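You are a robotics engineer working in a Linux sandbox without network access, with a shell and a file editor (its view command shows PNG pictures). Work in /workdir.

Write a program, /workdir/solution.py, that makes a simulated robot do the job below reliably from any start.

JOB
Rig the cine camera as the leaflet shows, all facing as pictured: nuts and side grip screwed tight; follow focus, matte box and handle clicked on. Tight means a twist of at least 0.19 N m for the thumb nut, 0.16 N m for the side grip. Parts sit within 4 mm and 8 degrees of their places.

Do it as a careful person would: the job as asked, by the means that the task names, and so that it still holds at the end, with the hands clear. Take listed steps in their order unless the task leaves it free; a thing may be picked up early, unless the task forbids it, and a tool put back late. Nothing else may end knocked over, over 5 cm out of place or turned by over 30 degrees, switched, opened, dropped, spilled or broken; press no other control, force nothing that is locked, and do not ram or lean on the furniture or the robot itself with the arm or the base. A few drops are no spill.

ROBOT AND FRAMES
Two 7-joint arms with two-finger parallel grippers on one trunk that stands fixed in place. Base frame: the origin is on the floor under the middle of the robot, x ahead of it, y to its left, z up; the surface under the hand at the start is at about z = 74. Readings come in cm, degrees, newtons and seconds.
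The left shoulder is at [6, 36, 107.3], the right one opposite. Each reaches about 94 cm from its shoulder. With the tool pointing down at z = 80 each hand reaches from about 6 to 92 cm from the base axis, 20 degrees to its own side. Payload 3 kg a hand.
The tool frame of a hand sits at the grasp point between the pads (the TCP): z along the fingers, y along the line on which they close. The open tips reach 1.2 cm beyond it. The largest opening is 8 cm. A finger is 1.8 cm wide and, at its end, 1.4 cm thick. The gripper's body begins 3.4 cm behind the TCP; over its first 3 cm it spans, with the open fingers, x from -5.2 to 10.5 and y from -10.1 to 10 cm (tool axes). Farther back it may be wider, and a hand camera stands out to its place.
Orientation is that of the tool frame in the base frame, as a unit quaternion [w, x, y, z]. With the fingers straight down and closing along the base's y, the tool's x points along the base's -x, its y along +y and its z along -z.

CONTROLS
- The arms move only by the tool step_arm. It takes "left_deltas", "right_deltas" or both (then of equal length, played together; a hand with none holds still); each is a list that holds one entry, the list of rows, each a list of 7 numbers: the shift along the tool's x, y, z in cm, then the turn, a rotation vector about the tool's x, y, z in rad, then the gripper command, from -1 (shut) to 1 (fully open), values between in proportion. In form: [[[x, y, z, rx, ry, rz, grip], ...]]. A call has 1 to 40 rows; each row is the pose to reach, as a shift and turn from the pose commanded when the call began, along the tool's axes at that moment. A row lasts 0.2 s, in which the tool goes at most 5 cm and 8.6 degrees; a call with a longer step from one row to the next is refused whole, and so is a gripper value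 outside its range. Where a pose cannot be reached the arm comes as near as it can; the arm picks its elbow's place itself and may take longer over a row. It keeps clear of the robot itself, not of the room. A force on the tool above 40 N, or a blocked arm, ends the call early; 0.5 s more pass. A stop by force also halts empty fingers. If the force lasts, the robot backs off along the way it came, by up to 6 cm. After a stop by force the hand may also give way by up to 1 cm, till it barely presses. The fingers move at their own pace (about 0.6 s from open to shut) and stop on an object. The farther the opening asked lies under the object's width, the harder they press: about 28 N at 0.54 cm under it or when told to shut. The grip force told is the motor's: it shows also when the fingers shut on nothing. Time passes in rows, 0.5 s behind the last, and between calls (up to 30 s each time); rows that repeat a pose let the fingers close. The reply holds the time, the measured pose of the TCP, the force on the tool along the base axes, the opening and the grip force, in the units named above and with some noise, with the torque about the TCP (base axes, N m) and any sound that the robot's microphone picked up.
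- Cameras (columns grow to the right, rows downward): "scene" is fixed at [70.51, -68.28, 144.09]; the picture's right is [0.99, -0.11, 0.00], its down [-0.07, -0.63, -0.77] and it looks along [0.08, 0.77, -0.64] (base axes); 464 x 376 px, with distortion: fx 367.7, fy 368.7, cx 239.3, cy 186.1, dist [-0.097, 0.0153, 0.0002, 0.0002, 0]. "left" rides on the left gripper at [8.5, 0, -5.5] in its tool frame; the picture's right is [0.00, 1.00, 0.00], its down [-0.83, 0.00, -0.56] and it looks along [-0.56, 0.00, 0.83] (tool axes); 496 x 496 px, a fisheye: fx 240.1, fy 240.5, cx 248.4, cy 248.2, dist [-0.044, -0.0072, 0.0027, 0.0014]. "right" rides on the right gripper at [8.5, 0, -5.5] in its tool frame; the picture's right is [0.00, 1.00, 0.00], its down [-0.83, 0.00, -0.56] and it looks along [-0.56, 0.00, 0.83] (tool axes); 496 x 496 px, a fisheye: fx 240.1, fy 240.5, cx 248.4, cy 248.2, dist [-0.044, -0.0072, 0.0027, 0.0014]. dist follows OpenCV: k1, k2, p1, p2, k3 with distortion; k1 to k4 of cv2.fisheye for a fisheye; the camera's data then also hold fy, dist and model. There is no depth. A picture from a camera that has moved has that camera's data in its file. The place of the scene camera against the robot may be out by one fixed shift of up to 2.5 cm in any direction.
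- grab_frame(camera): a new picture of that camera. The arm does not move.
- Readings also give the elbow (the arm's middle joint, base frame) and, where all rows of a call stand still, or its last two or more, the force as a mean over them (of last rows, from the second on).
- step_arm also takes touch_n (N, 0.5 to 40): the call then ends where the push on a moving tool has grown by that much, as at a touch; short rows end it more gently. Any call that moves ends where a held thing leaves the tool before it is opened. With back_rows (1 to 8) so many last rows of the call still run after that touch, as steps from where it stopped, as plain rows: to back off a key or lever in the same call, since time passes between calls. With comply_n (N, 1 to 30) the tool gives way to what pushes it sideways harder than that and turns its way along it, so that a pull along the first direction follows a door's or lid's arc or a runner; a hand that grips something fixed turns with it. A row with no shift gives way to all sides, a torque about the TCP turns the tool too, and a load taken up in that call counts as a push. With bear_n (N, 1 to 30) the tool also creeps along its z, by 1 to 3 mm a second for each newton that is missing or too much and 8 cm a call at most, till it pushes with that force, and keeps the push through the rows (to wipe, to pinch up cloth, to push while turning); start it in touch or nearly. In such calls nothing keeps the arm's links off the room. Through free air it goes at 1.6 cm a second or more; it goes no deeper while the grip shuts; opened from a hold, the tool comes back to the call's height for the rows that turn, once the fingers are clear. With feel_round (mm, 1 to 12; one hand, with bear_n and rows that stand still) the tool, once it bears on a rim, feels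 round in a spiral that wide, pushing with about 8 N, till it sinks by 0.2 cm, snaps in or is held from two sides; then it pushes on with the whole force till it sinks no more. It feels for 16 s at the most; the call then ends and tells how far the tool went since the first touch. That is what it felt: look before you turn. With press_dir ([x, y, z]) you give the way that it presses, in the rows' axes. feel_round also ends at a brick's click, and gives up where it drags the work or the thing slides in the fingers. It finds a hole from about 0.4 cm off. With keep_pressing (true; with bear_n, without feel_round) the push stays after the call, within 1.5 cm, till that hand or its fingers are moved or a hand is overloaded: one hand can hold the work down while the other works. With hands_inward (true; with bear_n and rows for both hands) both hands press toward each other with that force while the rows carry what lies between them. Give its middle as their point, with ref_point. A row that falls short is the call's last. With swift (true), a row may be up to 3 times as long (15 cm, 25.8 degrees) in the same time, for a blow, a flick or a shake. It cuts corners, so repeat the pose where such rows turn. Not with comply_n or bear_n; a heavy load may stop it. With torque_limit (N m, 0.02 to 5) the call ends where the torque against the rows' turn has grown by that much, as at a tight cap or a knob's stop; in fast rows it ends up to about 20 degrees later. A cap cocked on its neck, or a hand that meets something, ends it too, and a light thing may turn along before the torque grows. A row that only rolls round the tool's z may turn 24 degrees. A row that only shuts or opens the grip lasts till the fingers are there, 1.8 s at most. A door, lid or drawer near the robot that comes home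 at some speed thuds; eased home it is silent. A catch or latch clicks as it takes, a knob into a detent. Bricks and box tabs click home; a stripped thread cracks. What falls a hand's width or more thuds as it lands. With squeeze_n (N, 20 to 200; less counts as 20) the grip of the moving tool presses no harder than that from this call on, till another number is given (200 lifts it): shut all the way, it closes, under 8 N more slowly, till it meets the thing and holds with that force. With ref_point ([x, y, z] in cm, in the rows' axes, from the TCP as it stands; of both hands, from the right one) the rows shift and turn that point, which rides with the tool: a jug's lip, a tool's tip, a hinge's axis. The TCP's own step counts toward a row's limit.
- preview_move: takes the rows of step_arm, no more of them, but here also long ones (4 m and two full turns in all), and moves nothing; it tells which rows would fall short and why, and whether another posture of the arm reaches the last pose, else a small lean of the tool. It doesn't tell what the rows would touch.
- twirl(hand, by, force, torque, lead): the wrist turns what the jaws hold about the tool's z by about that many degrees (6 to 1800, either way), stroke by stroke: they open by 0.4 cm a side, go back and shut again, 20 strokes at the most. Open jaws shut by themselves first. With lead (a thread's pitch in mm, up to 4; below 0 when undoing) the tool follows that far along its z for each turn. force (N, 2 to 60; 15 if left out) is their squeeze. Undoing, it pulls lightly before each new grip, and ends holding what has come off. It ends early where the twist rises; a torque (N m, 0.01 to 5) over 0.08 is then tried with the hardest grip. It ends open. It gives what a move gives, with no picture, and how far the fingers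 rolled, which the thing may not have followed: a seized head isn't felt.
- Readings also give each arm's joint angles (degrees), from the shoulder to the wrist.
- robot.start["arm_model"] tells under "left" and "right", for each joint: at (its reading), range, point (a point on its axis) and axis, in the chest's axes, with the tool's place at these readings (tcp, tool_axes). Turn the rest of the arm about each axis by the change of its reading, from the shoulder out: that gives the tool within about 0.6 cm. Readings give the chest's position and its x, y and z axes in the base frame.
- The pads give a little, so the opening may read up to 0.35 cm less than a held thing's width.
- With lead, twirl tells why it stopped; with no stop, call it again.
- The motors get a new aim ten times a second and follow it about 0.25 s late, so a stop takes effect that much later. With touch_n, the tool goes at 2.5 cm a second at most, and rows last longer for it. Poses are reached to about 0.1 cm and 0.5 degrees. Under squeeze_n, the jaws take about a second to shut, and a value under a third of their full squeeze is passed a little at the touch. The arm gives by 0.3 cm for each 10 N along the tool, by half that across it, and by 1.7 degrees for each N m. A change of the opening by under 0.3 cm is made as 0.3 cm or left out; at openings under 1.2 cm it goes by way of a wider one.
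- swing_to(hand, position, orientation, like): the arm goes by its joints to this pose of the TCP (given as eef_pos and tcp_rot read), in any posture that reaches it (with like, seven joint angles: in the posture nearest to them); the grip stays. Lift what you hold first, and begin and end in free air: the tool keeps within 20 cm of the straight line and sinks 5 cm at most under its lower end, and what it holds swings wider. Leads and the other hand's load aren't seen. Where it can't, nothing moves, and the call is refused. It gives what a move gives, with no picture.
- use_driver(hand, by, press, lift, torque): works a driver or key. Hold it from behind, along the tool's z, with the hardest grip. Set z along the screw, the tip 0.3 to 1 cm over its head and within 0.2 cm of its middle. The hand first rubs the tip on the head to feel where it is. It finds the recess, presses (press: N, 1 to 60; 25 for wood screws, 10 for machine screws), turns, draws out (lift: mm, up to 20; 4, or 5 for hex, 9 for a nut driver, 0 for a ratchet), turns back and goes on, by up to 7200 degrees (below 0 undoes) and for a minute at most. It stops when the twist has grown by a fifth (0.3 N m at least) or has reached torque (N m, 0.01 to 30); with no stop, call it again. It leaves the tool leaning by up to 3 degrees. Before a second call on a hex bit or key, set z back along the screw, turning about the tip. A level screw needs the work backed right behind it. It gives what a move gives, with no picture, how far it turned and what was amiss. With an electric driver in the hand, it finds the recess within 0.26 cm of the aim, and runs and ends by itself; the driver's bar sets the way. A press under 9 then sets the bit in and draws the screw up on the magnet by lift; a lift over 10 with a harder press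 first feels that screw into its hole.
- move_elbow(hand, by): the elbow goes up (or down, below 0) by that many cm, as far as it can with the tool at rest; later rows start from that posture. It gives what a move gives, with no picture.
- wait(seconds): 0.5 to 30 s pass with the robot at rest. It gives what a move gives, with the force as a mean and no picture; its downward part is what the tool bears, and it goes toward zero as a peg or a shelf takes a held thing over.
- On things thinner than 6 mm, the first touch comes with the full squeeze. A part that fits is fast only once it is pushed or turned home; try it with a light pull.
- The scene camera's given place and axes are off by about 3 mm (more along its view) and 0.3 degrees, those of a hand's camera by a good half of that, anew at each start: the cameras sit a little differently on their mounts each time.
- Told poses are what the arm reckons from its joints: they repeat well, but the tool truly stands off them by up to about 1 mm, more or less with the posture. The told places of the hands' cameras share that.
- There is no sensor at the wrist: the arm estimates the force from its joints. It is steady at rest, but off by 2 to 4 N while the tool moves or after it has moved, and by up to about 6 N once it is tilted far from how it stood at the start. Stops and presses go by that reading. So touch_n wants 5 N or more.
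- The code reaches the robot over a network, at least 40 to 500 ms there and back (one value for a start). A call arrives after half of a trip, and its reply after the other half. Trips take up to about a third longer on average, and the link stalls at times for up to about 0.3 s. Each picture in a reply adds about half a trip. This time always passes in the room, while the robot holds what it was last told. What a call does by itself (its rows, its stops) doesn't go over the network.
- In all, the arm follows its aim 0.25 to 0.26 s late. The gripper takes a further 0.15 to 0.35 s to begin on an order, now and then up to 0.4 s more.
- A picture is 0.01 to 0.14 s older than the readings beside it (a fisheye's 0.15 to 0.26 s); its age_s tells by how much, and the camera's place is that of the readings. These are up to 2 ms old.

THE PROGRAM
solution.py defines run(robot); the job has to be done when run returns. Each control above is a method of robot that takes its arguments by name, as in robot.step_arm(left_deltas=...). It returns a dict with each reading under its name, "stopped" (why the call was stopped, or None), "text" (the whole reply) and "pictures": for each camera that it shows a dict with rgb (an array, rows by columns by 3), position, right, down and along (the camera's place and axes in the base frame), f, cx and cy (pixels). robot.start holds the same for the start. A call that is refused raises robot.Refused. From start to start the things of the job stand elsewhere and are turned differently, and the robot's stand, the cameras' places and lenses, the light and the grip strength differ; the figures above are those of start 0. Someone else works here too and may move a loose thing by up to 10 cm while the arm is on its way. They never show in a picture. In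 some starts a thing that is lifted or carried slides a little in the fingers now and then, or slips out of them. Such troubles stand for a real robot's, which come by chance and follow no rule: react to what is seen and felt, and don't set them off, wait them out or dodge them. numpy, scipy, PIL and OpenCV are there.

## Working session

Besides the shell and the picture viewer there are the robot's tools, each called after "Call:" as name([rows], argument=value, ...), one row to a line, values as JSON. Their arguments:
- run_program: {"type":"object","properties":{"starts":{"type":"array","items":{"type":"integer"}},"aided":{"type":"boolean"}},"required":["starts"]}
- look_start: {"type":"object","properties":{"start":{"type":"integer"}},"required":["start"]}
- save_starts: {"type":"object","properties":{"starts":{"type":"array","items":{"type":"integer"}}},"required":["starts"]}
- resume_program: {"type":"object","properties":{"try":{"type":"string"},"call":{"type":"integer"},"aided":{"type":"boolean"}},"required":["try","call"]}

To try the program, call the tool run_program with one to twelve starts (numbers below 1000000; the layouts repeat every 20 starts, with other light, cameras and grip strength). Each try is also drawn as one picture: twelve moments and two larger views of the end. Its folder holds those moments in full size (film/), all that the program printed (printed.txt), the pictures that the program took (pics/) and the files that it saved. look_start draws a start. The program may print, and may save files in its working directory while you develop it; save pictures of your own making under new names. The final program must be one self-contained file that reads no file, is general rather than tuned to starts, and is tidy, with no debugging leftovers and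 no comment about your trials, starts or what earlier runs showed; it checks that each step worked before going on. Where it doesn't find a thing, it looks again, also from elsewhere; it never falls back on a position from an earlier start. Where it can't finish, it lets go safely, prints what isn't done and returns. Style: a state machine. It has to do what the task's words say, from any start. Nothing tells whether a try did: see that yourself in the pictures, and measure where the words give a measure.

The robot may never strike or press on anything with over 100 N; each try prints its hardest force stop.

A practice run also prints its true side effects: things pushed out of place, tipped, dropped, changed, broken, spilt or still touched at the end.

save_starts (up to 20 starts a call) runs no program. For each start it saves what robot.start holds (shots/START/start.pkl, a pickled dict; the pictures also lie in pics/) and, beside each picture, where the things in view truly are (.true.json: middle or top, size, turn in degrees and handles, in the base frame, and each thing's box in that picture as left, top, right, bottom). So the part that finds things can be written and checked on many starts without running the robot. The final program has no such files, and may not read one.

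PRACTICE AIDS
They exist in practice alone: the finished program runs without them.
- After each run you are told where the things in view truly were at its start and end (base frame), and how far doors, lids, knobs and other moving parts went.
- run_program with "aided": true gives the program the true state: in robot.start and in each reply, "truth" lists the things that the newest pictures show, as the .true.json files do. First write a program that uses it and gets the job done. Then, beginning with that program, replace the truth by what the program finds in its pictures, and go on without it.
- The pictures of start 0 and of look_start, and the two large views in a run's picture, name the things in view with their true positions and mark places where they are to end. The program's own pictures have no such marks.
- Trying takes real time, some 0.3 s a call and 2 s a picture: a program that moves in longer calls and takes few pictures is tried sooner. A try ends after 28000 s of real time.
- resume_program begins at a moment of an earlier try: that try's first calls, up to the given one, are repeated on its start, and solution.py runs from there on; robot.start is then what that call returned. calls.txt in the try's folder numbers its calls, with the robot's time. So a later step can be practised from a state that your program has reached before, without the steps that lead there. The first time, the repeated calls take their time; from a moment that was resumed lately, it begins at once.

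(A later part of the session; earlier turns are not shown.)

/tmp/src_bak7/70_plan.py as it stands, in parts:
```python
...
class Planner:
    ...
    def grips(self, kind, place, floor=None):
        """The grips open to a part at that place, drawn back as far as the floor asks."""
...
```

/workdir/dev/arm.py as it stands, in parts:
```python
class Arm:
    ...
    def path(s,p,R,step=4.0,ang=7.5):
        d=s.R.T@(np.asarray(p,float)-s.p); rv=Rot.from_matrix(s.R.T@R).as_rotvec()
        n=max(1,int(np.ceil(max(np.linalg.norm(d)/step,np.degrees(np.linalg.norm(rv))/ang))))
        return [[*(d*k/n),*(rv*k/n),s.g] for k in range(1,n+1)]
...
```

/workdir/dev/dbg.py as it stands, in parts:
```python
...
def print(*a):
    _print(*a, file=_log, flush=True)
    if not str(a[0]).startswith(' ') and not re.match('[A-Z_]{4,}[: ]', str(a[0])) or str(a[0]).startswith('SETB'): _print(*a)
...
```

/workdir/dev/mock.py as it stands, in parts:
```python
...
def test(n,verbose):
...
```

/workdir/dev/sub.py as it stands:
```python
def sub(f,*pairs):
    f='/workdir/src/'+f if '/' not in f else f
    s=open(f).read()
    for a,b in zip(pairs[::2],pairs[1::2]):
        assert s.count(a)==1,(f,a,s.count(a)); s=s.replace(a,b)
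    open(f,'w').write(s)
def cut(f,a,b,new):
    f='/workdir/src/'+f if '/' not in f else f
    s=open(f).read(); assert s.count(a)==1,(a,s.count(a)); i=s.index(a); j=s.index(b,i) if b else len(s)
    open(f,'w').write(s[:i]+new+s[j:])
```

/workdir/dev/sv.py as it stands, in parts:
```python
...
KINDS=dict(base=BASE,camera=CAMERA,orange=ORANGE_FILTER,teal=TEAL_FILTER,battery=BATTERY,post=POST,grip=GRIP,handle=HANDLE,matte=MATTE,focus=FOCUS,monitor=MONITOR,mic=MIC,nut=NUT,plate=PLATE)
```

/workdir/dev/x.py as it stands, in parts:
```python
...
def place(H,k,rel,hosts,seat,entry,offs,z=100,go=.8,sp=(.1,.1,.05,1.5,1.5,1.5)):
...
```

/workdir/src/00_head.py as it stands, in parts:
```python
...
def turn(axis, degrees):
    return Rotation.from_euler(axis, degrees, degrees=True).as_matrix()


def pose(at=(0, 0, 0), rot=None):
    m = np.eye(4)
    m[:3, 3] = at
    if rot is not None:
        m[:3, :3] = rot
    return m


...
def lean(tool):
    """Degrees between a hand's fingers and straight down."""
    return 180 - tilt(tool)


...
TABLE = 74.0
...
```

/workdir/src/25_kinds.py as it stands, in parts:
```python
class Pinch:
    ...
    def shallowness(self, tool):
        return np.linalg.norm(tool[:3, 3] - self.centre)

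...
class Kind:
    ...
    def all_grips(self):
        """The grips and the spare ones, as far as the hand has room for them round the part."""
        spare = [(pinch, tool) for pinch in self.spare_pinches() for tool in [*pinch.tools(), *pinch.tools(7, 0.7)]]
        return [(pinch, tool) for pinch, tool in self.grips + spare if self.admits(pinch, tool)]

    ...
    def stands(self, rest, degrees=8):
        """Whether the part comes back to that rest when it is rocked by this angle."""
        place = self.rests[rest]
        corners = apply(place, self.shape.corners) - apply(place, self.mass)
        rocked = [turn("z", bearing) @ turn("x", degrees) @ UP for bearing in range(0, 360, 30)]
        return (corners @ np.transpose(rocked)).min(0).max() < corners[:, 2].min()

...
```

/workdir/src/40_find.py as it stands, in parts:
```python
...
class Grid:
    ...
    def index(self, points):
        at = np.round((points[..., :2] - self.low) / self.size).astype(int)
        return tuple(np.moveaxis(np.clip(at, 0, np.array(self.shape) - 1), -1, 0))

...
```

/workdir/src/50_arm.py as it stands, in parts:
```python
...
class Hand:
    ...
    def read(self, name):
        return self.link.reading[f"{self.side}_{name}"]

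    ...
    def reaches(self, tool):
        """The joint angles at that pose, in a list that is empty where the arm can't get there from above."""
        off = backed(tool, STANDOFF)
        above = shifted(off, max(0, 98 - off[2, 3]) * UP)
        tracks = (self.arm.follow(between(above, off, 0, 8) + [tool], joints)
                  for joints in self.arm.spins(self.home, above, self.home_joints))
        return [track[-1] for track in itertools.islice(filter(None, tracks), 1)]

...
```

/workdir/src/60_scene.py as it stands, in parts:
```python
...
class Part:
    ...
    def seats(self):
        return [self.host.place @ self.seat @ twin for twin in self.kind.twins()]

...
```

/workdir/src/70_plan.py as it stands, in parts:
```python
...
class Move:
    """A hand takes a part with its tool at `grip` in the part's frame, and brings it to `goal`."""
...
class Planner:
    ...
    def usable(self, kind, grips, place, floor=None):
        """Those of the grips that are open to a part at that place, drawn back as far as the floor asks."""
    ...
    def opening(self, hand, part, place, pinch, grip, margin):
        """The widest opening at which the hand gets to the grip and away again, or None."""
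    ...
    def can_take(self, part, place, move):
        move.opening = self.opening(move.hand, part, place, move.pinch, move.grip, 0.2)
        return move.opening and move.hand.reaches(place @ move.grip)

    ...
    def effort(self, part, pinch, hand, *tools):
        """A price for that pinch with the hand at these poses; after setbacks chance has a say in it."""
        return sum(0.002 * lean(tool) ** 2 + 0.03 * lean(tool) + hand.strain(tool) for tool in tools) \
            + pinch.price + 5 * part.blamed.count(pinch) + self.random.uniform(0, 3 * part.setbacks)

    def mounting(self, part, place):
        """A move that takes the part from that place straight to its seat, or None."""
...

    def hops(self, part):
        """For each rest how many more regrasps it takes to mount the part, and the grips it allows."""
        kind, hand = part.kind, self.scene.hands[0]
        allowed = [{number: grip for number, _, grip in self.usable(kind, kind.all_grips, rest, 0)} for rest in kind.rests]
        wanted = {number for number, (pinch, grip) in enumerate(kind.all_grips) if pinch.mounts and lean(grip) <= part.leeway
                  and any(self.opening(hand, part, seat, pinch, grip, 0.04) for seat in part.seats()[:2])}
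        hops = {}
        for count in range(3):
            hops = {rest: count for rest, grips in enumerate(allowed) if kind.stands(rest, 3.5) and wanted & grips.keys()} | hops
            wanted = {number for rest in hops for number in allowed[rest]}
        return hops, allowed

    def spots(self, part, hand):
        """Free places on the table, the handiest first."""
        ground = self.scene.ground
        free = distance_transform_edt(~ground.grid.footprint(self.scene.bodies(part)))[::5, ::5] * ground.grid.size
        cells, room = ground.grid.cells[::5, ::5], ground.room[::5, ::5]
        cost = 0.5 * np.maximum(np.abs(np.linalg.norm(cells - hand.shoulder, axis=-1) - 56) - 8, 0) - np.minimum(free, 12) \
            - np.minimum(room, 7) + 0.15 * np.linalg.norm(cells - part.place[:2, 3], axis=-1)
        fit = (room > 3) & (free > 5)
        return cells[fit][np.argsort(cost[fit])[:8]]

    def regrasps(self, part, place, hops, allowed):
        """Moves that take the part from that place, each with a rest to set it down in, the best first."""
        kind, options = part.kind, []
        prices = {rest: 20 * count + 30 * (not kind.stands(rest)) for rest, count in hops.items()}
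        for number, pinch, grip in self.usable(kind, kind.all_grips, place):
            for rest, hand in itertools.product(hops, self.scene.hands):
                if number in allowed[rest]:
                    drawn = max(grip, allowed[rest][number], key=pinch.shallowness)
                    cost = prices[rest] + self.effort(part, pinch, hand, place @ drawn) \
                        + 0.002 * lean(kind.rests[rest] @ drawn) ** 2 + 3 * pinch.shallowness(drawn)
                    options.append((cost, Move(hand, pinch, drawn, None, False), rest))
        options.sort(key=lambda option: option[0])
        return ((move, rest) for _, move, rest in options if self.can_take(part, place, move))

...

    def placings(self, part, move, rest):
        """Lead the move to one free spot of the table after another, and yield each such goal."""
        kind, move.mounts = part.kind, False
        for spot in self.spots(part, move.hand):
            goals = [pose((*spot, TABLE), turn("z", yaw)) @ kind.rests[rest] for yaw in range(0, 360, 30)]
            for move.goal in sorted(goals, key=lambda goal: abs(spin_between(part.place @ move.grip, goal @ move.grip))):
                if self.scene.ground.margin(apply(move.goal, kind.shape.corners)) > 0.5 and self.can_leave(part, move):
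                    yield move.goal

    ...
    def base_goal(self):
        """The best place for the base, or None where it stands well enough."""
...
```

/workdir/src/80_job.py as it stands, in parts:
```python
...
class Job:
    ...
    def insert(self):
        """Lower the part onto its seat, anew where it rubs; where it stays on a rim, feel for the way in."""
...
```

```bash
cd /workdir && cat src/60_scene.py && cat src/00_head.py
```

```text
# ---------------------------------------------------------------- the leaflet and the scene

class Part:
    """One thing of the job.

    `seat` is its place in the frame of its `host`.  `entry` is the height over the seat at which it
    first meets the host, and `bearing` the side of the rig from which the hand's camera should watch.
    A screwed part slides on down to `thread` over its seat, is turned home by `winding` degrees,
    and is tight at `torque`.
    """

    def __init__(self, name, kind, host=None, seat=(0, 0, 0), entry=0.0, bearing=0, clicks=False, winding=0, torque=0.0):
        self.name, self.kind, self.host, self.seat = name, kind, host, pose(seat)
        self.entry, self.bearing, self.clicks, self.winding, self.torque = entry, bearing, clicks, winding, torque
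        self.thread = 0.6 if winding else 0.0
        self.leeway = 1 if winding else 47 if kind.fold == 2 else 17
        self.place = self.last = None
        self.fastened = self.mounted = False
        self.wound = self.setbacks = self.parkings = 0
        self.doubted, self.blamed = [], []

    @property
    def body(self):
        return self.kind.shape, self.place

    def spot(self, place=None):
        """The part's middle, at its place or at another."""
        return apply(self.place if place is None else place, self.kind.shape.centre)

    def lose(self):
        """Forget the part's place, so that it is searched for anew."""
        self.last, self.place = self.place, None

    def doubt(self):
        """Lose the part, and think less of finding it at the same place again."""
        self.doubted = self.doubted[-2:] + [self.spot()]
        self.lose()

    def credit(self, fit):
        """A fit's merit, weighed with how likely the part is to lie so."""
        spot = self.spot(fit.place)
        way = 10 if self.last is None else np.linalg.norm((spot - self.spot(self.last))[:2])
        suspect = any(np.linalg.norm(spot - other) < 2 for other in self.doubted)
        return fit.merit * (1 if tilt(fit.place) < 25 else 0.87) \
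            * (0.6 if suspect else 1.2 if way < 0.6 else 0.75 if way > 25 else 1)

    def seats(self):
        return [self.host.place @ self.seat @ twin for twin in self.kind.twins()]

    def seat_near(self, place):
        return min(self.seats(), key=lambda seat: gap_between(seat, place)[1])

    def sits(self, place):
        """Whether the part is at its seat when it is at that place."""
        seat, top = self.seat_near(place), self.kind.pinches[0].centre
        angle = gap_between(seat, place)[1] if self.kind.fold else tilt(inverse(seat) @ place)
        return np.linalg.norm(apply(seat, top) - apply(place, top)) < 0.35 and angle < 5


def leaflet():
    """The base, then the parts in the order of the leaflet's steps."""
    base = Part("rod base", BASE)
    matte = Part("matte box", MATTE, base, (-10.65, 0, 1.95), 1.4, 180, clicks=True)
    plate = Part("top plate", PLATE, base, (2.73, 0, 11.17), 1.9, -90)
    handle = Part("top handle", HANDLE, plate, (2.1, 0, 0.77), 0.95, 0, clicks=True)
    return [base,
            Part("follow focus", FOCUS, base, (-4.73, 0, 1.98), 1.4, 90, clicks=True),
            Part("side grip", GRIP, base, (10.96, -7.5, 0.98), 1.22, -90, winding=1440, torque=0.16),
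            *(Part("cage post", POST, base, (4.83, side * 4.2, 3.97), 9.1, side * 90) for side in BOTH),
            Part("cine camera", CAMERA, base, (2.43, 0, 3.97), 0.55, 180),
            matte,
            Part("teal filter", TEAL_FILTER, matte, (1.78, 0, 2.63), 7.97, 180),
            Part("orange filter", ORANGE_FILTER, matte, (-0.01, 0, 2.63), 7.97, 180),
            plate,
            *(Part("thumb nut", NUT, base, (4.83, side * 4.2, 11.94), 1.1, side * 90, winding=2190, torque=0.19)
              for side in BOTH),
            Part("microphone", MIC, plate, (-2.2, 4.0, 0.77), 0.95, 0),
            Part("battery", BATTERY, base, (10.62, 0, 3.97), 1.4, -90),
            handle,
            Part("field monitor", MONITOR, handle, (0, 0, 4.98), 0.95, -90)]


class Hold:
    """A part in a hand: `place` is its pose in the tool frame, `width` the opening on it.

    `play` is how far it may be off about the closing line, where its weight has a lever.
    """

    def __init__(self, hand, part):
        self.hand, self.part, self.width, self.tries = hand, part, hand.opening, 0
        self.place = inverse(hand.tool) @ part.place
        lever = np.cross(hand.tool[:3, 1], UP) @ (apply(part.place, part.kind.mass) - hand.tool[:3, 3])
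        self.play = min(3, 0.8 + abs(lever) + tilt(part.place))

    def firm(self):
        return abs(self.hand.opening - self.width) < 0.6 and "left the tool" not in self.hand.link.reading["text"]

    def tool_for(self, place):
        return place @ inverse(self.place)

    def where(self):
        return self.hand.tool @ self.place


class Scene:
    """What is known of the table, and the looks that keep it up to date."""

    def __init__(self, link):
        self.hands = [Hand(link, side) for side in ("left", "right")]
        self.parts = leaflet()
        self.base = self.parts[0]
        self.ground = self.hold = None

    def other(self, hand):
        return self.hands[hand is self.hands[0]]

    def rig(self):
        return [self.base] + [part for part in self.parts[1:] if part.mounted]

    def bodies(self, *skipped):
        """The things whose places are known, without the one that is held."""
        return [part.body for part in self.parts
                if part.place is not None and part not in skipped and not (self.hold and self.hold.part is part)]

    def holds(self, hand):
        return self.hold is not None and self.hold.hand is hand

    def load(self, hand, tool):
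        return [(self.hold.part.kind.shape, tool @ self.hold.place)] if self.holds(hand) else []

    def look(self, hand):
        view = hand.look()
        view.hands = [body for each in self.hands for body in gripper(each.tool, each.opening)]
        view.bodies = view.hands + [body for each in self.hands for body in self.load(each, each.tool)]
        view.balance(self.bodies(), self.ground)
        return view

    def fit(self, part, guess, views, spread):
        others = self.bodies(part)
        return Fit(part.kind.shape, guess, views, np.array(spread), others).judge(views, others)

    def put(self, part, place):
        """Note where a part is; the base takes the mounted parts along."""
        if part is self.base:
            for other in self.rig()[1:]:
                other.place = place @ inverse(part.place) @ other.place
        part.place = place

    def refit_rig(self, views, spread):
        """Fit the base with all that is on it; returns whether it is there."""
        rig, back = self.rig(), inverse(self.base.place)
        shape = Shape([solid.moved(back @ part.place) for part in rig for solid in part.kind.shape.solids])
        level = pose((*self.base.place[:2, 3], TABLE), turn("z", heading(self.base.place)))
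        others = self.bodies(*rig)
        fit = Fit(shape, level, views, np.array([spread, spread, 0.08, 0.15, 0.15, 4 * spread]), others)
        if fit.judge(views, others).merit > FAINT:
            self.put(self.base, fit.place)
        return fit.merit > FAINT

    def fit_loose(self, part, place, views):
        """The fit of a loose part near that place; one that seemed to lean a little may well stand straight."""
        low = place[2, 3] < TABLE + 0.9 and not part.kind.perch
        leaning = None if low and tilt(place) < 0.01 else self.fit(part, place, views, (0.4, 0.4, 0.2, 3, 3, 3))
        if not low or tilt(place) > 20:
            return leaning
        place = part.kind.straightened(place)
        place[2, 3] = self.ground.level(place[:3, 3])
        standing = self.fit(part, place, views, (0.4, 0.4, 0.12, 0.5, 0.5, 3))
        return leaning if leaning and leaning.merit > 1.1 * standing.merit else standing

    def refit_loose(self, part, views, need=0.25):
        """Fit a loose part near its known place; returns whether it is there."""
        if part is self.base:
            return self.refit_rig(views, 0.5)
        fit = self.fit_loose(part, part.place, views)
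        if fit.merit > need:
            part.place = part.kind.tidied(fit.place)
        return fit.merit > need

    def refit_held(self, views):
        """Fit the held part in the tool frame: as it was gripped, unless it has plainly slid."""
        hold, seen = self.hold, []
        for view in views:
            view = copy.copy(view)
            view.bodies = view.hands + self.bodies()
            seen.append(view.moved(inverse(view.tool)))
        pivot = inverse(hold.place)[:3, 3]
        shape = hold.part.kind.shape.about(pivot)
        rot, down = hold.place[:3, :3], -hold.hand.tool[2, :3]
        stayed = Fit(shape, pose(rot=rot), seen, np.array([0.05, 0.08, 0.04, 0.5, hold.play, 1.2]))
        slid = max((Fit(shape, pose(way * down, rot), seen[-1:], np.array([0.4, 0.1, 0.4, 1.5, 7, 2]))
                    for way in ((0,) if stayed.score > SURE else (0, 1, 2, 3))), key=lambda fit: fit.score)
        fit = slid if slid.score > 1.25 * stayed.score + 0.03 else stayed
        if fit.score > FAINT:
            hold.place = fit.place @ pose(-pivot)

    def at_seat(self, part, views):
        """The fit of a part that should be at its seat."""
        return self.fit(part, part.seats()[0], views, (0.15, 0.15, 0.15, 1.5, 1.5, 1.5))

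    def take_stock(self, views, wanted):
        """Bring all places up to date from views of the whole table; the wanted part is sought hardest."""
        if self.ground is None:
            rough = Ground(views, [])
            for view in views:
                view.balance([], rough)
        ground = self.ground or Ground(views, [])
        if self.base.place is not None and not self.refit_rig(views, 0.5) and not self.find_rig(views):
            raise Lost("the rod base isn't to be seen")
        loose = [part for part in self.parts if not part.mounted and not (self.hold and self.hold.part is part)]
        for part in loose:
            if part.place is not None and part is not self.base:
                near = nearest_views(views, part.spot())
                if near and not self.refit_loose(part, near, CLEAR):
                    part.lose()
        missing = sorted((part for part in loose if part.place is None), key=lambda part: SEARCH_ORDER.index(part.kind))
        search = missing and Search(views, ground, self.bodies())
        for need in (CLEAR, LIKELY):
            for part in missing:
                fit = part.place is None and self.seek(part, search, part is wanted)
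                if fit and max(fit.merit, part.credit(fit)) > need:
                    part.place = part.kind.tidied(fit.place)
        if self.ground is None or not self.base.mounted:
            self.ground = Ground(views, self.bodies())

    def candidates(self, part, search, hard):
        """Lists of fits for a part, from its likelier ways to lie to the less likely ones."""
        kind, others = part.kind, self.bodies(part)
        if part.last is not None:
            near = nearest_views(search.views, part.spot(part.last))
            if near and clearance([(kind.shape, part.last)], others, 0) > -0.3:
                yield [self.fit_loose(part, part.last, near)]
            if hard and part.host.mounted:
                yield [self.at_seat(part, search.views)]
        yield search.fits(kind, [shifted(kind.rests[0], lift * UP) for lift in {0, kind.perch}], others)
        yield search.fits(kind, kind.rests[1:], others)
        if hard and part.last is not None:
            yield Rummage(search.views, self.ground, others, part.spot(part.last)).fits(kind, kind.tumbles(), others)

    def seek(self, part, search, hard):
        """The most credible fit of a part, or None."""
        fits = []
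        for more in self.candidates(part, search, hard):
            fits += more
            if max(map(part.credit, fits), default=0) > SURE:
                break
        return max(fits, key=part.credit, default=None)

    def find_rig(self, views):
        rig, back = self.rig(), inverse(self.base.place)
        kind = Kind([solid.moved(back @ part.place) for part in rig for solid in part.kind.shape.solids], [])
        fits = Search(views, self.ground, []).fits(kind, kind.rests[:1], self.bodies(*rig))
        fit = max(fits, key=lambda fit: fit.merit, default=None)
        if fit and fit.merit > FAINT:
            self.put(self.base, kind.tidied(fit.place))
            return self.refit_rig(views, 0.3)
        return False

    def check_rig(self, views):
        """Take a part off the list of mounted ones where it is plainly somewhere else."""
        for part in self.rig()[1:]:
            near = nearest_views(views, part.spot())
            fit = near and self.at_seat(part, near)
            if fit and (fit.merit < FAINT or not part.sits(fit.place)):
                part.last = part.place
                fit = self.seek(part, Search(views, self.ground, self.bodies(part)), True)
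                if part.credit(fit) > SURE and not part.sits(fit.place):
                    part.place, part.mounted = part.kind.tidied(fit.place), False


SEARCH_ORDER = [BASE, ORANGE_FILTER, TEAL_FILTER, BATTERY, CAMERA, POST, GRIP, HANDLE, MATTE, FOCUS, NUT, PLATE, MIC,
                MONITOR]
"""Rig the cine camera as the leaflet shows.

Every part is a small 3-D model.  The models are fitted to the edges in the hand
cameras' pictures, on the table and in the fingers, and a state machine takes
the parts through the leaflet's steps.  Lengths are cm; a pose is a 4x4 matrix.
"""
import contextlib
import copy
import functools
import itertools
import re

import cv2
import numpy as np
from scipy.ndimage import binary_fill_holes, distance_transform_edt, maximum_filter, uniform_filter
from scipy.spatial import ConvexHull
from scipy.spatial.transform import Rotation


# ---------------------------------------------------------------- geometry

def unit(v):
    v = np.asarray(v, float)
    return v / (np.linalg.norm(v, axis=-1, keepdims=True) + 1e-12)


def turn(axis, degrees):
    return Rotation.from_euler(axis, degrees, degrees=True).as_matrix()


def pose(at=(0, 0, 0), rot=None):
    m = np.eye(4)
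    m[:3, 3] = at
    if rot is not None:
        m[:3, :3] = rot
    return m


def inverse(m):
    return pose(-m[:3, :3].T @ m[:3, 3], m[:3, :3].T)


def apply(m, points):
    return np.asarray(points, float) @ m[:3, :3].T + m[:3, 3]


def shifted(m, by):
    return pose(m[:3, 3] + by, m[:3, :3])


def nudged(m, twist):
    """The pose shifted by twist[:3] and turned about its origin by twist[3:]."""
    return pose(m[:3, 3] + twist[:3], Rotation.from_rotvec(twist[3:]).as_matrix() @ m[:3, :3])


def twist_between(a, b):
    """The twist that nudges pose a into pose b."""
    return np.r_[b[:3, 3] - a[:3, 3], Rotation.from_matrix(b[:3, :3] @ a[:3, :3].T).as_rotvec()]


def gap_between(a, b):
    """Distance (cm) and angle (degrees) between two poses."""
    twist = twist_between(a, b)
    return np.linalg.norm(twist[:3]), np.degrees(np.linalg.norm(twist[3:]))


def heading(m):
    return np.degrees(np.arctan2(m[1, 0], m[0, 0]))


def tilt(m):
    return np.degrees(np.arccos(np.clip(m[2, 2], -1, 1)))


def lean(tool):
    """Degrees between a hand's fingers and straight down."""
    return 180 - tilt(tool)


def backed(tool, by):
    return tool @ pose((0, 0, -by))


def wrap(degrees):
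    return (degrees + 180) % 360 - 180


TABLE = 74.0
UP = np.array([0.0, 0.0, 1.0])
DOWN = np.diag([-1.0, 1.0, -1.0])
```

```bash
cd /workdir && cp -r src /tmp/src_bak9 && python3 - <<'E'
import sys; sys.path.insert(0,'dev')
from sub import *
s=open('src/70_plan.py').read()
a=s.index("    def regrasps(self"); b=s.index("    def placings(self")
new='''    def regrasps(self, part, place, rest, allowed):
        """The cheapest moves that take the part from that place so that it can be set down in that rest."""
        kind, options = part.kind, []
        for (number, pinch, grip), hand in itertools.product(self.usable(kind, kind.all_grips, place), self.scene.hands):
            if number in allowed:
                drawn = max(grip, allowed[number], key=pinch.shallowness)
                cost = self.effort(part, pinch, hand, place @ drawn) + 0.002 * lean(kind.rests[rest] @ drawn) ** 2 \\
                    + 3 * pinch.shallowness(drawn) + 30 * (not kind.stands(rest))
                options.append((cost, Move(hand, pinch, drawn, None, False), rest))
        options.sort(key=lambda option: option[0])
        return itertools.islice((option for option in options if self.can_take(part, place, option[1])), 3)

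    def parking(self, part):
        """A move that sets the part down where it can be taken better, or None."""
        levels, allowed = self.hops(part)
        for nearer, rests in zip([[]] + levels, levels):
            options = [option for rest in rests for option in self.regrasps(part, part.place, rest, allowed[rest])]
            for _, move, rest in sorted(options, key=lambda option: option[0]):
                for goal in itertools.islice(self.placings(part, move, rest), 30):
                    if any(any(self.regrasps(part, goal, other, allowed[other])) for other in nearer) \\
                            or not nearer and self.mounting(part, goal):
                        return move
        return None

'''
s=s[:a]+new+s[b:]
a=s.index("    def hops(self"); b=s.index("    def spots(self")
new='''    def hops(self, part):
        """The rests from which the part is mounted with no, one and two more regrasps, and the grips each allows."""
        kind, hand = part.kind, self.scene.hands[0]
        allowed = [{number: grip for number, _, grip in self.usable(kind, kind.all_grips, rest, 0)} for rest in kind.rests]
        wanted = {number for number, (pinch, grip) in enumerate(kind.all_grips) if pinch.mounts and lean(grip) <= part.leeway
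                  and any(self.opening(hand, part, seat, pinch, grip, 0.04) for seat in part.seats()[:2])}
        levels = []
        for _ in range(3):
            levels.append([rest for rest, grips in enumerate(allowed)
                           if kind.stands(rest, 3.5) and wanted & grips.keys() and rest not in sum(levels, [])])
            wanted = {number for rest in levels[-1] for number in allowed[rest]}
        return levels, allowed

'''
s=s[:a]+new+s[b:]
open('src/70_plan.py','w').write(s)
E
cat dev/sv.py | head -30; cat mk.sh dev/mkdev.sh; export OMP_NUM_THREADS=1 OPENBLAS_NUM_THREADS=1
(timeout 550 python3 dev/t14.py 24 7 9 > /tmp/a.txt 2>&1 &  timeout 550 python3 dev/t14.py 24 10 13 > /tmp/b.txt 2>&1; wait); cat /tmp/a.txt /tmp/b.txt
```

```text
from lib import *
class FakeLink:
    def __init__(s,S): s.reading=S
def survey(n):
    L=pickle.load(open(f'runs/018_start{n}/log.pkl','rb')); lk=FakeLink(L[0][1]); H={s:Hand(lk,s) for s in('left','right')}; vs=[]; th=[]
    for side,r,g in L[1:]:
        lk.reading=r; v=H[side].view(g['pictures'][side]); v.bodies=sum((gripper(h.tool,h.opening) for h in H.values()),[]); v.balance([]); vs.append(v)
        for t in g['truth']:
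            t=dict(t); t.pop('box',None)
            if not any(t['name']==u['name'] and np.abs(np.array(t['centre'])-u['centre']).max()<.3 for u in th): th.append(t)
    for h in H.values(): h.calibrate(vs)
    return vs,th
STARTS=[20,22,23,24,28,29,30,32,33,35,38,39]

KINDS=dict(base=BASE,camera=CAMERA,orange=ORANGE_FILTER,teal=TEAL_FILTER,battery=BATTERY,post=POST,grip=GRIP,handle=HANDLE,matte=MATTE,focus=FOCUS,monitor=MONITOR,mic=MIC,nut=NUT,plate=PLATE)
#!/bin/bash
cd /workdir; cat "$@" > solution.py; python3 -m py_compile solution.py
cd /workdir; ./mk.sh src/*.py dev/truth.py dev/dbg.py "$@"; sed -i "s/self.part.setbacks <= 8/self.part.setbacks <= ${LIMIT:-3}/" solution.py
teal filter 0 down [-0. -0. -1.] lM0/0>0 DONE 1s
teal filter 1 down [-1. -0. -0.] l38/52>0 lM0/0>0 DONE 2s
teal filter 2 down [-0. -1. -0.] l45/45>0 lM0/0>0 DONE 2s
teal filter 3 down [-0.  -0.7  0.7] l31/15>90 l45/45>0 lM0/0>0 DONE 2s
teal filter 4 down [ 0. -0.  1.] l45/45>90 l45/45>0 lM0/0>0 DONE 3s
top plate 0 down [-0. -0. -1.] rM0/0>0 DONE 1s
top plate 1 down [-0.1 -0.1  1. ] r25/60>90 r60/30>0 rM0/0>0 DONE 4s
top plate 2 down [ 1. -0. -0.] r30/60>90 r60/30>0 rM0/0>0 DONE 3s
top plate 3 down [-1. -0. -0.] r30/60>90 r53/37>0 rM0/0>0 DONE 3s
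top plate 4 down [ 0.  1. -0.] r30/30>90 r53/37>0 rM0/0>0 DONE 3s
top plate 5 down [-0. -1. -0.] r45/45>0 rM0/0>0 DONE 2s
thumb nut 0 down [-0. -0. -1.] rM0/0>0 DONE 1s
thumb nut 1 down [-0. -0.  1.] r38/52>90 r38/52>0 rM0/0>0 DONE 2s
thumb nut 2 down [-1. -0. -0.] r53/37>0 rM0/0>0 DONE 2s
battery 0 down [-0. -0. -1.] lM0/0>0 DONE 1s
battery 1 down [-1. -0. -0.] l45/45>0 lM0/0>0 DONE 16s
battery 2 down [-0. -1. -0.] l30/60>0 lM0/0>0 DONE 3s
battery 3 down [ 0. -0.  1.] l0/0>180 l0/0>180 l0/0>180 l0/0>180 l0/0>180 l0/0>180 l0/0>180 l7/7>180 EXC AssertionError() 125s
```

```bash
cd /workdir && cat > dev/t15.py <<'E'
import mock
from mock import *
n,i,r=map(int,sys.argv[1:4]); rng=np.random.default_rng(n)
def HOOK(job):
    sc=job.scene; pl=job.planner; B=pl.base_goal()
    if B is not None: sc.base.place=B
    for p in sc.parts[:i]:
        if p.host: p.place=p.seats()[0]
        p.mounted=True
    p=sc.parts[i]; K=p.kind; spots=pl.spots(p,sc.hands[int(p.place[1,3]<0)]); p.place=pose((*spots[rng.integers(len(spots))],TABLE),turn('z',rng.uniform(0,360)))@K.rests[r]
    del sc.parts[i+1:]
    hops,allowed=pl.hops(p); print(hops,[len(a) for a in allowed],len(K.all_grips)); us=list(pl.usable(K,K.all_grips,p.place)); print('usable',len(us),[sum(n in allowed[k] for n,_,_ in us) for k in range(len(allowed))])
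    for k,al in enumerate(allowed):
        for num,g in al.items():
            pinch,g0=K.all_grips[num]
            if pinch.mounts and lean(g0)<=p.leeway and k:
                print(k,num,pinch.axis,'lean',round(lean(g0)),'drawn %.2f'%pinch.shallowness(g),[(pl.opening(sc.hands[0],p,seat,pinch,g,.04),[bool(h.reaches(seat@g)) for h in sc.hands]) for seat in p.seats()[:2]])
    for name in('can_take','can_leave','mounting'):
        def w(f,name=name):
            def g(*a): r=f(*a); C[name,bool(r)]=C.get((name,bool(r)),0)+1; return r
            return g
        setattr(pl,name,w(getattr(pl,name)))
    print(pl.parking(p),C); sys.exit()
C={}; mock.HOOK=HOOK; test(n,False)
E
export OMP_NUM_THREADS=1 OPENBLAS_NUM_THREADS=1; python3 dev/t15.py 24 13 3; cat src/50_arm.py
```

```text
[[0, 1], [2, 3], []] [822, 750, 774, 749] 3662
usable 749 [0, 78, 94, 749]
1 9 [0. 1. 0.] lean 30 drawn 1.32 [(7.36, [False, True]), (None, [True, False])]
1 10 [0. 1. 0.] lean 45 drawn 0.00 [(7.36, [False, True]), (None, [True, False])]
1 27 [0. 1. 0.] lean 45 drawn 1.75 [(7.36, [False, True]), (None, [True, True])]
2 36 [1. 0. 0.] lean 45 drawn 0.62 [(None, [False, False]), (None, [True, True])]
2 51 [1. 0. 0.] lean 45 drawn 0.00 [(None, [False, False]), (None, [False, False])]
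2 52 [1. 0. 0.] lean 30 drawn 0.00 [(None, [False, True]), (None, [True, True])]
<lib.Move object at 0x7f85991daa80> {('can_take', True): 190, ('can_leave', True): 91, ('can_leave', False): 252, ('can_take', False): 615, ('mounting', False): 90}
# ---------------------------------------------------------------- the arms

class Kinematics:
    """One arm's joints, from the model that the robot gives at the start."""

    def __init__(self, model, chest):
        self.zero = np.radians(model["at"])
        self.limits = np.radians(model["range"])
        self.points = np.array(model["point"], float) + chest
        self.axes = unit(model["axis"])
        self.tool = pose(np.array(model["tcp"]) + chest,
                         Rotation.from_matrix(np.array(model["tool_axes"], float).T).as_matrix())

    def forward(self, joints):
        """The tool's pose, and each joint's point and axis."""
        turns = Rotation.from_rotvec(self.axes * (joints - self.zero)[:, None]).as_matrix()
        rot, at, points, axes = np.eye(3), np.zeros(3), [], []
        for step, point, axis in zip(turns, self.points, self.axes):
            points.append(rot @ point + at)
            axes.append(rot @ axis)
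            rot = rot @ step
            at = points[-1] - rot @ point
        return pose(at, rot) @ self.tool, np.array(points), np.array(axes)

    def solve(self, target, joints, rounds=12):
        """Joint angles for the target by small steps from `joints`, with the elbow kept up, or None."""
        for round_ in range(rounds):
            tool, points, axes = self.forward(joints)
            error = twist_between(tool, target) * [1, 1, 1, 30, 30, 30]
            if np.abs(error).max() < 0.1:
                return joints
            jacobian = np.vstack([np.cross(axes, tool[:3, 3] - points).T, 30 * axes.T])
            ease = -0.5 * joints * [0, 0, 1, 0, 1, 0, 0] * (round_ < 2)
            step = ease + jacobian.T @ np.linalg.solve(jacobian @ jacobian.T + np.eye(6), error - jacobian @ ease)
            joints = joints + step * min(1, 0.4 / np.abs(step).max())
        return None

    def slack(self, joints):
        """Degrees left to the nearest joint limit; a stretched elbow counts as one."""
        room = np.minimum(joints - self.limits[:, 0], self.limits[:, 1] - joints)
        return min(np.degrees(room.min()), np.degrees(joints[3]) - 38)

    def follow(self, poses, joints, margin=11):
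        """The joint angles along a path, or None where it can't be followed."""
        margin = min(margin, self.slack(joints) - 1)
        track = []
        for target in poses:
            joints = self.solve(target, joints)
            if joints is None or self.slack(joints) < margin:
                return None
            track.append(joints)
        return track

    def spins(self, start, end, joints):
        """The joint angles in which the arm comes from start to end, turning either way round."""
        tracks = (self.follow(between(start, end, spin, 8, 25), joints) for spin in both_ways(spin_between(start, end)))
        return (track[-1] for track in tracks if track)


def between(start, end, spin=None, step=3.0, degrees=7.0, bow=0.0):
    """Evenly spaced poses up to `end`.  `spin` is the turn about the vertical, `bow` a swerve on the way."""
    spin = spin_between(start, end) if spin is None else spin
    rock = Rotation.from_matrix(turn("z", -spin) @ end[:3, :3] @ start[:3, :3].T).as_rotvec()
    way = end[:3, 3] - start[:3, 3]
    count = int(max(1, np.ceil((np.linalg.norm(way) + 4 * np.linalg.norm(bow)) / step),
                    np.ceil((abs(spin) + np.degrees(np.linalg.norm(rock))) / degrees)))
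    return [pose(start[:3, 3] + share * way + 4 * share * (1 - share) * bow,
                 turn("z", share * spin) @ Rotation.from_rotvec(share * rock).as_matrix() @ start[:3, :3])
            for share in np.arange(1, count + 1) / count]


def both_ways(spin):
    return spin, spin - np.copysign(360, spin)


def spin_between(start, end):
    _, _, z, w = Rotation.from_matrix(end[:3, :3] @ start[:3, :3].T).as_quat()
    return wrap(2 * np.degrees(np.arctan2(z, w)))


class Trouble(Exception):
    """A step didn't go as it should."""


class Lost(Trouble):
    """The rig isn't where it was last seen."""


class Link:
    """The robot, with its newest readings and the last sound of a catch: a snap as it takes, a pop as it lets go."""

    def __init__(self, robot):
        self.robot, self.reading, self.catch = robot, robot.start, None

    def call(self, control, **arguments):
        try:
            reply = getattr(self.robot, control)(**arguments)
        except self.robot.Refused as refusal:
            raise Trouble(f"{control} was refused: {refusal}") from None
        if "left_eef_pos" in reply:
            self.reading = reply
        for sound in re.findall("snap|click|pop", " ".join(re.findall("heard: (.*)", reply["text"]))):
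            self.catch = "pop" if sound == "pop" else "snap"
        return reply


class Hand:
    LENS = np.radians(34.2)
    MOUNT = pose((8.5, 0, -5.5), np.array([[0, -np.cos(LENS), -np.sin(LENS)], [1, 0, 0],
                                           [0, -np.sin(LENS), np.cos(LENS)]]))

    def __init__(self, link, side):
        self.link, self.side = link, side
        self.arm = Kinematics(link.reading["arm_model"][side], link.reading["chest position"])
        self.aim = self.tool
        self.asked = 8.0
        self.mount = self.MOUNT
        self.sign = 1 if side == "left" else -1
        self.shoulder = self.arm.points[0, :2]
        self.home = pose((46, 47 * self.sign, 106), DOWN)
        self.home_joints = next(self.arm.spins(self.tool, self.home, self.joints), self.joints)

    def read(self, name):
        return self.link.reading[f"{self.side}_{name}"]

    @property
    def tool(self):
        w, x, y, z = self.read("tcp_rot")
        return pose(self.read("eef_pos"), Rotation.from_quat([x, y, z, w]).as_matrix())

    @property
    def joints(self):
        return np.radians(self.read("joint angles"))

    @property
    def opening(self):
        return self.read("grip_width")

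    @property
    def force(self):
        return np.array(self.read("wrist_force"))

    @property
    def twist(self):
        return self.read("ft_torque")[2]

    def reaches(self, tool):
        """The joint angles at that pose, in a list that is empty where the arm can't get there from above."""
        off = backed(tool, STANDOFF)
        above = shifted(off, max(0, 98 - off[2, 3]) * UP)
        tracks = (self.arm.follow(between(above, off, 0, 8) + [tool], joints)
                  for joints in self.arm.spins(self.home, above, self.home_joints))
        return [track[-1] for track in itertools.islice(filter(None, tracks), 1)]

    def strain(self, tool):
        """A price for reaching far, for a cramped elbow, and for turning the wrist near its stops."""
        out = tool[:2, 3] - self.shoulder
        reach, elbow = np.linalg.norm(out), np.linalg.norm(backed(tool, 25)[:2, 3] - self.shoulder)
        wrist = wrap(heading(tool) + 180 - np.degrees(np.arctan2(out[1], out[0])) + 45 * self.sign)
        return 0.05 * reach + 0.4 * max(0, reach - 68) + 0.3 * max(0, 34 - elbow) + 0.04 * max(0, abs(wrist) - 100)

    def play(self, poses, **options):
        """Send the poses as rows, and keep track of the pose that the arm aims at."""
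        for first in range(0, len(poses), 40):
            chunk = poses[first:first + 40]
            steps = [inverse(self.aim) @ p for p in chunk]
            rows = [[*map(float, s[:3, 3]), *map(float, Rotation.from_matrix(s[:3, :3]).as_rotvec()),
                     self.asked / 4 - 1] for s in steps]
            reply = self.link.call("step_arm", **{f"{self.side}_deltas": [rows]}, **options)
            if "on the row's line" in reply["text"]:
                way = unit((chunk[-1] - self.aim)[:3, 3])
                row = min(chunk, key=lambda p: gap_between(p, self.tool)[0])
                self.aim = shifted(row, way * (way @ (self.tool - row)[:3, 3]))
            elif reply["stopped"] or "commanded pose" in reply["text"] or "bear_n" in options:
                self.aim = self.tool
            else:
                self.aim = chunk[-1]
            if reply["stopped"] or gap_between(self.tool, chunk[-1])[0] > 1.5:
                break
        return reply

    def trim(self):
        """At rest in free air: where the tool stands off its aim, reckon further moves from the tool."""
        distance, angle = gap_between(self.aim, self.tool)
        self.aim = pose((self.tool if distance > 0.12 else self.aim)[:3, 3], (self.tool if angle > 0.7 else self.aim)[:3, :3])

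    def glide(self, target, step=3.0, degrees=7.0, **options):
        return self.play(between(self.aim, target, None, step, degrees), **options)

    def settle(self, target, step=1.5):
        """Go to a pose nearby and come to rest there."""
        for _ in range(3):
            self.play(between(self.aim, target, None, step) + [target])
            if self.aim is target:
                break

    def wound_up(self):
        """Whether the arm has twisted its shoulder round to spare the wrist."""
        return abs(np.degrees(self.joints[2])) > 45

    def swing_home(self):
        """Rise, and swing by the joints into the usual posture high over the home pose."""
        self.glide(shifted(self.aim, max(0, 112 - self.aim[2, 3]) * UP))
        if self.tool[2, 3] > 104:
            with contextlib.suppress(Trouble):
                self.link.call("swing_to", hand=self.side, position=[*self.home[:2, 3].tolist(), 112],
                               orientation=[0, 0, 1, 0], like=np.degrees(self.home_joints).tolist())
        self.aim = self.tool

    def roll(self, axis, angle, step, **options):
        """Roll about the z of the pose `axis`, to that many degrees from it."""
        now = heading(inverse(axis) @ self.aim)
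        return self.play([axis @ pose(rot=turn("z", a)) for a in np.linspace(now, angle, int(abs(angle - now) / step) + 2)],
                         **options)

    def open_to(self, width, **options):
        self.asked = float(np.clip(width, 0, 8))
        return self.play([self.aim], **options)

    def look(self):
        return self.view(self.link.call("grab_frame", camera=self.side)["pictures"][self.side])

    def view(self, picture):
        view = View(picture)
        view.tool = pose(self.tool[:3, 3], view.place[:3, :3] @ self.MOUNT[:3, :3].T)
        view.place = view.tool @ self.mount
        view.hand, view.opening = self, self.opening
        return view

    def calibrate(self, views):
        """Find how the camera truly sits on the hand, from the fingers' edges in its pictures."""
        own = [view for view in views if view.hand is self]
        jaws = Shape([solid.moved(pose((0, side * own[0].opening / 2, 0)))
                      for side in BOTH for solid in finger(side)[:3]], 0.1)
        seen = [view.moved(inverse(view.tool)) for view in own]
        for view in seen:
            view.bodies = []
        fit = Fit(jaws, np.eye(4), seen, np.array([0.2, 0.2, 0.2, 0.17, 0.17, 0.17]))
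        if fit.score > LIKELY:
            self.mount = inverse(fit.place) @ self.mount
        for view in own:
            view.place = view.tool @ self.mount
```

```bash
cd /workdir && export OMP_NUM_THREADS=1 OPENBLAS_NUM_THREADS=1; cat > /tmp/q.py <<'E'
import sys; sys.path.insert(0,'dev')
from sv import *
for n,K in KINDS.items():
    print(n,[(np.round(-r[2,:3],1).tolist(),max([d for d in (0.5,1,2,3.5,5,8,12,20) if K.stands(i,d)],default=0)) for i,r in enumerate(K.rests)])
E
python3 /tmp/q.py
```

```text
base [([-0.0, -0.0, -1.0], 20)]
camera [([-0.0, -0.0, -1.0], 20), ([0.0, 1.0, -0.0], 20), ([-0.0, -1.0, 0.0], 20), ([0.0, -0.0, 1.0], 20), ([1.0, -0.0, -0.0], 20), ([-1.0, -0.0, -0.0], 20)]
orange [([-0.0, -0.0, -1.0], 5), ([-1.0, -0.0, -0.0], 20), ([-0.0, -1.0, -0.0], 8), ([-0.0, -0.7, 0.7], 5), ([0.0, -0.0, 1.0], 5)]
teal [([-0.0, -0.0, -1.0], 5), ([-1.0, -0.0, -0.0], 20), ([-0.0, -1.0, -0.0], 8), ([-0.0, -0.7, 0.7], 5), ([0.0, -0.0, 1.0], 5)]
battery [([-0.0, -0.0, -1.0], 20), ([-1.0, -0.0, -0.0], 20), ([-0.0, -1.0, -0.0], 20), ([0.0, -0.0, 1.0], 20)]
post [([-0.0, -0.0, -1.0], 20), ([-1.0, -0.0, -0.0], 20)]
grip [([-0.0, -0.0, -1.0], 20), ([-1.0, -0.0, -0.0], 20), ([-0.0, -0.0, 1.0], 20)]
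handle [([-0.0, -0.0, -1.0], 0), ([-0.0, 1.0, -0.0], 20), ([-0.0, -1.0, 0.0], 20), ([-0.1, -0.0, 1.0], 20), ([-0.5, -0.0, -0.9], 20), ([1.0, -0.0, -0.1], 20), ([-1.0, -0.0, -0.0], 1)]
matte [([-0.0, -0.0, -1.0], 8), ([1.0, -0.0, -0.0], 20), ([-1.0, -0.0, -0.0], 20), ([-0.7, -0.0, -0.7], 12), ([0.2, 1.0, 0.0], 20), ([0.2, -1.0, 0.0], 20), ([0.0, -0.0, 1.0], 20)]
focus [([-0.0, -0.0, -1.0], 20), ([1.0, 0.1, -0.0], 20), ([-1.0, 0.1, -0.0], 20), ([0.0, 0.3, 0.9], 20), ([-0.0, -1.0, -0.0], 20), ([0.0, 1.0, -0.0], 3.5)]
monitor [([-0.0, -0.0, -1.0], 20), ([1.0, -0.0, 0.1], 20), ([-1.0, -0.0, 0.1], 20), ([0.0, -0.0, 1.0], 20), ([-0.0, -0.5, -0.9], 20), ([0.0, 0.5, -0.9], 20), ([-0.0, -1.0, -0.0], 20), ([0.0, 1.0, -0.0], 20)]
mic [([-0.0, -0.0, -1.0], 20), ([0.0, 1.0, -0.0], 20), ([0.0, -1.0, -0.0], 20), ([0.0, -0.3, 0.9], 20), ([0.0, 0.3, 0.9], 20), ([-0.6, -0.0, -0.8], 20), ([0.7, -0.0, -0.7], 12), ([-1.0, -0.0, -0.0], 8), ([1.0, -0.0, -0.0], 12)]
nut [([-0.0, -0.0, -1.0], 20), ([-0.0, -0.0, 1.0], 20), ([-1.0, -0.0, -0.0], 20)]
plate [([-0.0, -0.0, -1.0], 20), ([-0.1, -0.1, 1.0], 20), ([1.0, -0.0, -0.0], 8), ([-1.0, -0.0, -0.0], 8), ([0.0, 1.0, -0.0], 5), ([-0.0, -1.0, -0.0], 5)]
```

```bash
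cd /workdir && python3 - <<'E'
s=open('src/70_plan.py').read()
a=s.index("    def hops(self"); b=s.index("    def spots(self")
new='''    def hops(self, part):
        """The rests from which the part is mounted with no, one and two more regrasps, and the grips each allows."""
        kind = part.kind
        allowed = {rest: {number: grip for number, _, grip in self.usable(kind, kind.all_grips, place, 0)}
                   for rest, place in enumerate(kind.rests) if kind.stands(rest, 3.5)}
        mounting = {number for number, (pinch, grip) in enumerate(kind.all_grips)
                    if pinch.mounts and lean(grip) <= part.leeway}
        levels = [[0] if 0 in allowed else [rest for rest in allowed if mounting & allowed[rest].keys()]]
        for _ in range(2):
            shared = {number for rest in levels[-1] for number in allowed[rest]}
            levels.append([rest for rest in allowed if shared & allowed[rest].keys() and rest not in sum(levels, [])])
        return levels, allowed

'''
s=s[:a]+new+s[b:]
open('src/70_plan.py','w').write(s)
E
export OMP_NUM_THREADS=1 OPENBLAS_NUM_THREADS=1
(timeout 570 python3 dev/t14.py 24 13 1 2 3 5 7 > /tmp/a.txt 2>&1 &  timeout 570 python3 dev/t14.py 24 9 10 12 14 15 > /tmp/b.txt 2>&1; wait); cat /tmp/a.txt /tmp/b.txt
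```

```text
battery 0 down [-0. -0. -1.] lM0/0>0 DONE 1s
battery 1 down [-1. -0. -0.] l45/45>0 lM0/0>0 DONE 3s
battery 2 down [-0. -1. -0.] l30/60>0 lM0/0>0 DONE 2s
battery 3 down [ 0. -0.  1.] l45/45>90 l45/45>0 lM0/0>0 DONE 2s
follow focus 0 down [-0. -0. -1.] lM0/0>0 DONE 1s
follow focus 1 down [ 1.   0.1 -0. ] l45/45>0 lM0/0>0 DONE 2s
follow focus 2 down [-1.   0.1 -0. ] l45/45>0 lM0/0>0 DONE 1s
follow focus 3 down [0.  0.3 0.9] l50/60>90 l60/30>0 lM0/0>0 DONE 2s
follow focus 4 down [-0. -1. -0.] l60/30>0 lM0/0>0 DONE 1s
follow focus 5 down [ 0.  1. -0.] l45/45>0 lM0/0>0 DONE 1s
side grip 0 down [-0. -0. -1.] rM0/0>0 DONE 1s
side grip 1 down [-1. -0. -0.] r45/45>0 rM0/0>0 DONE 2s
side grip 2 down [-0. -0.  1.] r60/30>90 r30/60>0 rM0/0>0 DONE 2s
cage post 0 down [-0. -0. -1.] rM0/0>0 DONE 1s
cage post 1 down [-1. -0. -0.] r30/60>0 rM0/0>0 DONE 2s
cine camera 0 down [-0. -0. -1.] lM15/15>0 DONE 1s
cine camera 1 down [ 0.  1. -0.] l45/45>90 l45/45>0 lM0/0>0 DONE 3s
cine camera 2 down [-0. -1.  0.] l45/45>90 l45/45>0 lM0/0>0 DONE 2s
cine camera 3 down [ 0. -0.  1.] l45/45>90 l45/45>0 lM0/0>0 DONE 3s
cine camera 4 down [ 1. -0. -0.] l45/45>0 lM0/0>0 DONE 2s
cine camera 5 down [-1. -0. -0.] l38/52>0 lM0/0>0 DONE 2s
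teal filter 0 down [-0. -0. -1.] lM0/0>0 DONE 1s
teal filter 1 down [-1. -0. -0.] l38/52>0 lM0/0>0 DONE 2s
teal filter 2 down [-0. -1. -0.] l45/45>0 lM0/0>0 DONE 1s
teal filter 3 down [-0.  -0.7  0.7] l31/15>90 l45/45>0 lM0/0>0 DONE 2s
teal filter 4 down [ 0. -0.  1.] l45/45>90 l45/45>0 lM0/0>0 DONE 2s
top plate 0 down [-0. -0. -1.] rM0/0>0 DONE 1s
top plate 1 down [-0.1 -0.1  1. ] r25/60>90 r60/30>0 rM0/0>0 DONE 3s
top plate 2 down [ 1. -0. -0.] r30/60>90 r45/45>0 rM0/0>0 DONE 2s
top plate 3 down [-1. -0. -0.] r45/45>90 r52/38>0 rM0/0>0 DONE 2s
top plate 4 down [ 0.  1. -0.] r60/30>0 rM0/0>0 DONE 1s
top plate 5 down [-0. -1. -0.] r52/38>0 rM0/0>0 DONE 3s
thumb nut 0 down [-0. -0. -1.] rM0/0>0 DONE 1s
thumb nut 1 down [-0. -0.  1.] r0/0>180 r0/0>180 r0/0>180 r0/0>180 r0/0>180 r0/0>180 r0/0>180 r0/0>180 EXC AssertionError() 3s
thumb nut 2 down [-1. -0. -0.] r38/52>0 rM0/0>0 DONE 2s
microphone 0 down [-0. -0. -1.] rM0/0>0 DONE 1s
microphone 1 down [ 0.  1. -0.] r45/45>0 rM0/0>0 DONE 2s
microphone 2 down [ 0. -1. -0.] r45/45>0 rM0/0>0 DONE 1s
microphone 3 down [ 0.  -0.3  0.9] r34/38>90 r45/45>0 rM0/0>0 DONE 2s
microphone 4 down [0.  0.3 0.9] r35/37>90 r30/60>0 rM0/0>0 DONE 2s
microphone 5 down [-0.6 -0.  -0.8] rM37/0>0 DONE 1s
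microphone 6 down [ 0.7 -0.  -0.7] r16/30>0 rM0/0>0 DONE 1s
microphone 7 down [-1. -0. -0.] r60/30>0 rM0/0>0 DONE 1s
microphone 8 down [ 1. -0. -0.] r45/45>0 rM0/0>0 DONE 1s
top handle 1 down [-0.  1. -0.] r38/52>83 r53/58>28 rM28/0>0 DONE 3s
top handle 2 down [-0. -1.  0.] r37/53>83 r60/51>28 rM28/0>0 DONE 2s
top handle 3 down [-0.1 -0.   1. ] r53/52>83 r53/58>28 rM28/0>0 DONE 2s
top handle 4 down [-0.5 -0.  -0.9] rM28/0>0 DONE 1s
top handle 5 down [ 1.  -0.  -0.1] r60/51>28 rM28/0>0 DONE 1s
top handle 6 down [-1. -0. -0.] r30/32>28 rM28/0>0 DONE 1s
field monitor 0 down [-0. -0. -1.] rM0/0>0 DONE 1s
field monitor 1 down [ 1.  -0.   0.1] r37/53>90 r60/30>0 rM0/0>0 DONE 3s
field monitor 2 down [-1.  -0.   0.1] r38/52>90 r60/30>0 rM0/0>0 DONE 2s
field monitor 3 down [ 0. -0.  1.] r30/60>90 r60/30>0 rM0/0>0 DONE 2s
field monitor 4 down [-0.  -0.5 -0.9] rM27/0>0 DONE 1s
field monitor 5 down [ 0.   0.5 -0.9] rM27/0>0 DONE 1s
field monitor 6 down [-0. -1. -0.] r60/30>0 rM0/0>0 DONE 2s
field monitor 7 down [ 0.  1. -0.] r45/45>0 rM0/0>0 DONE 1s
```

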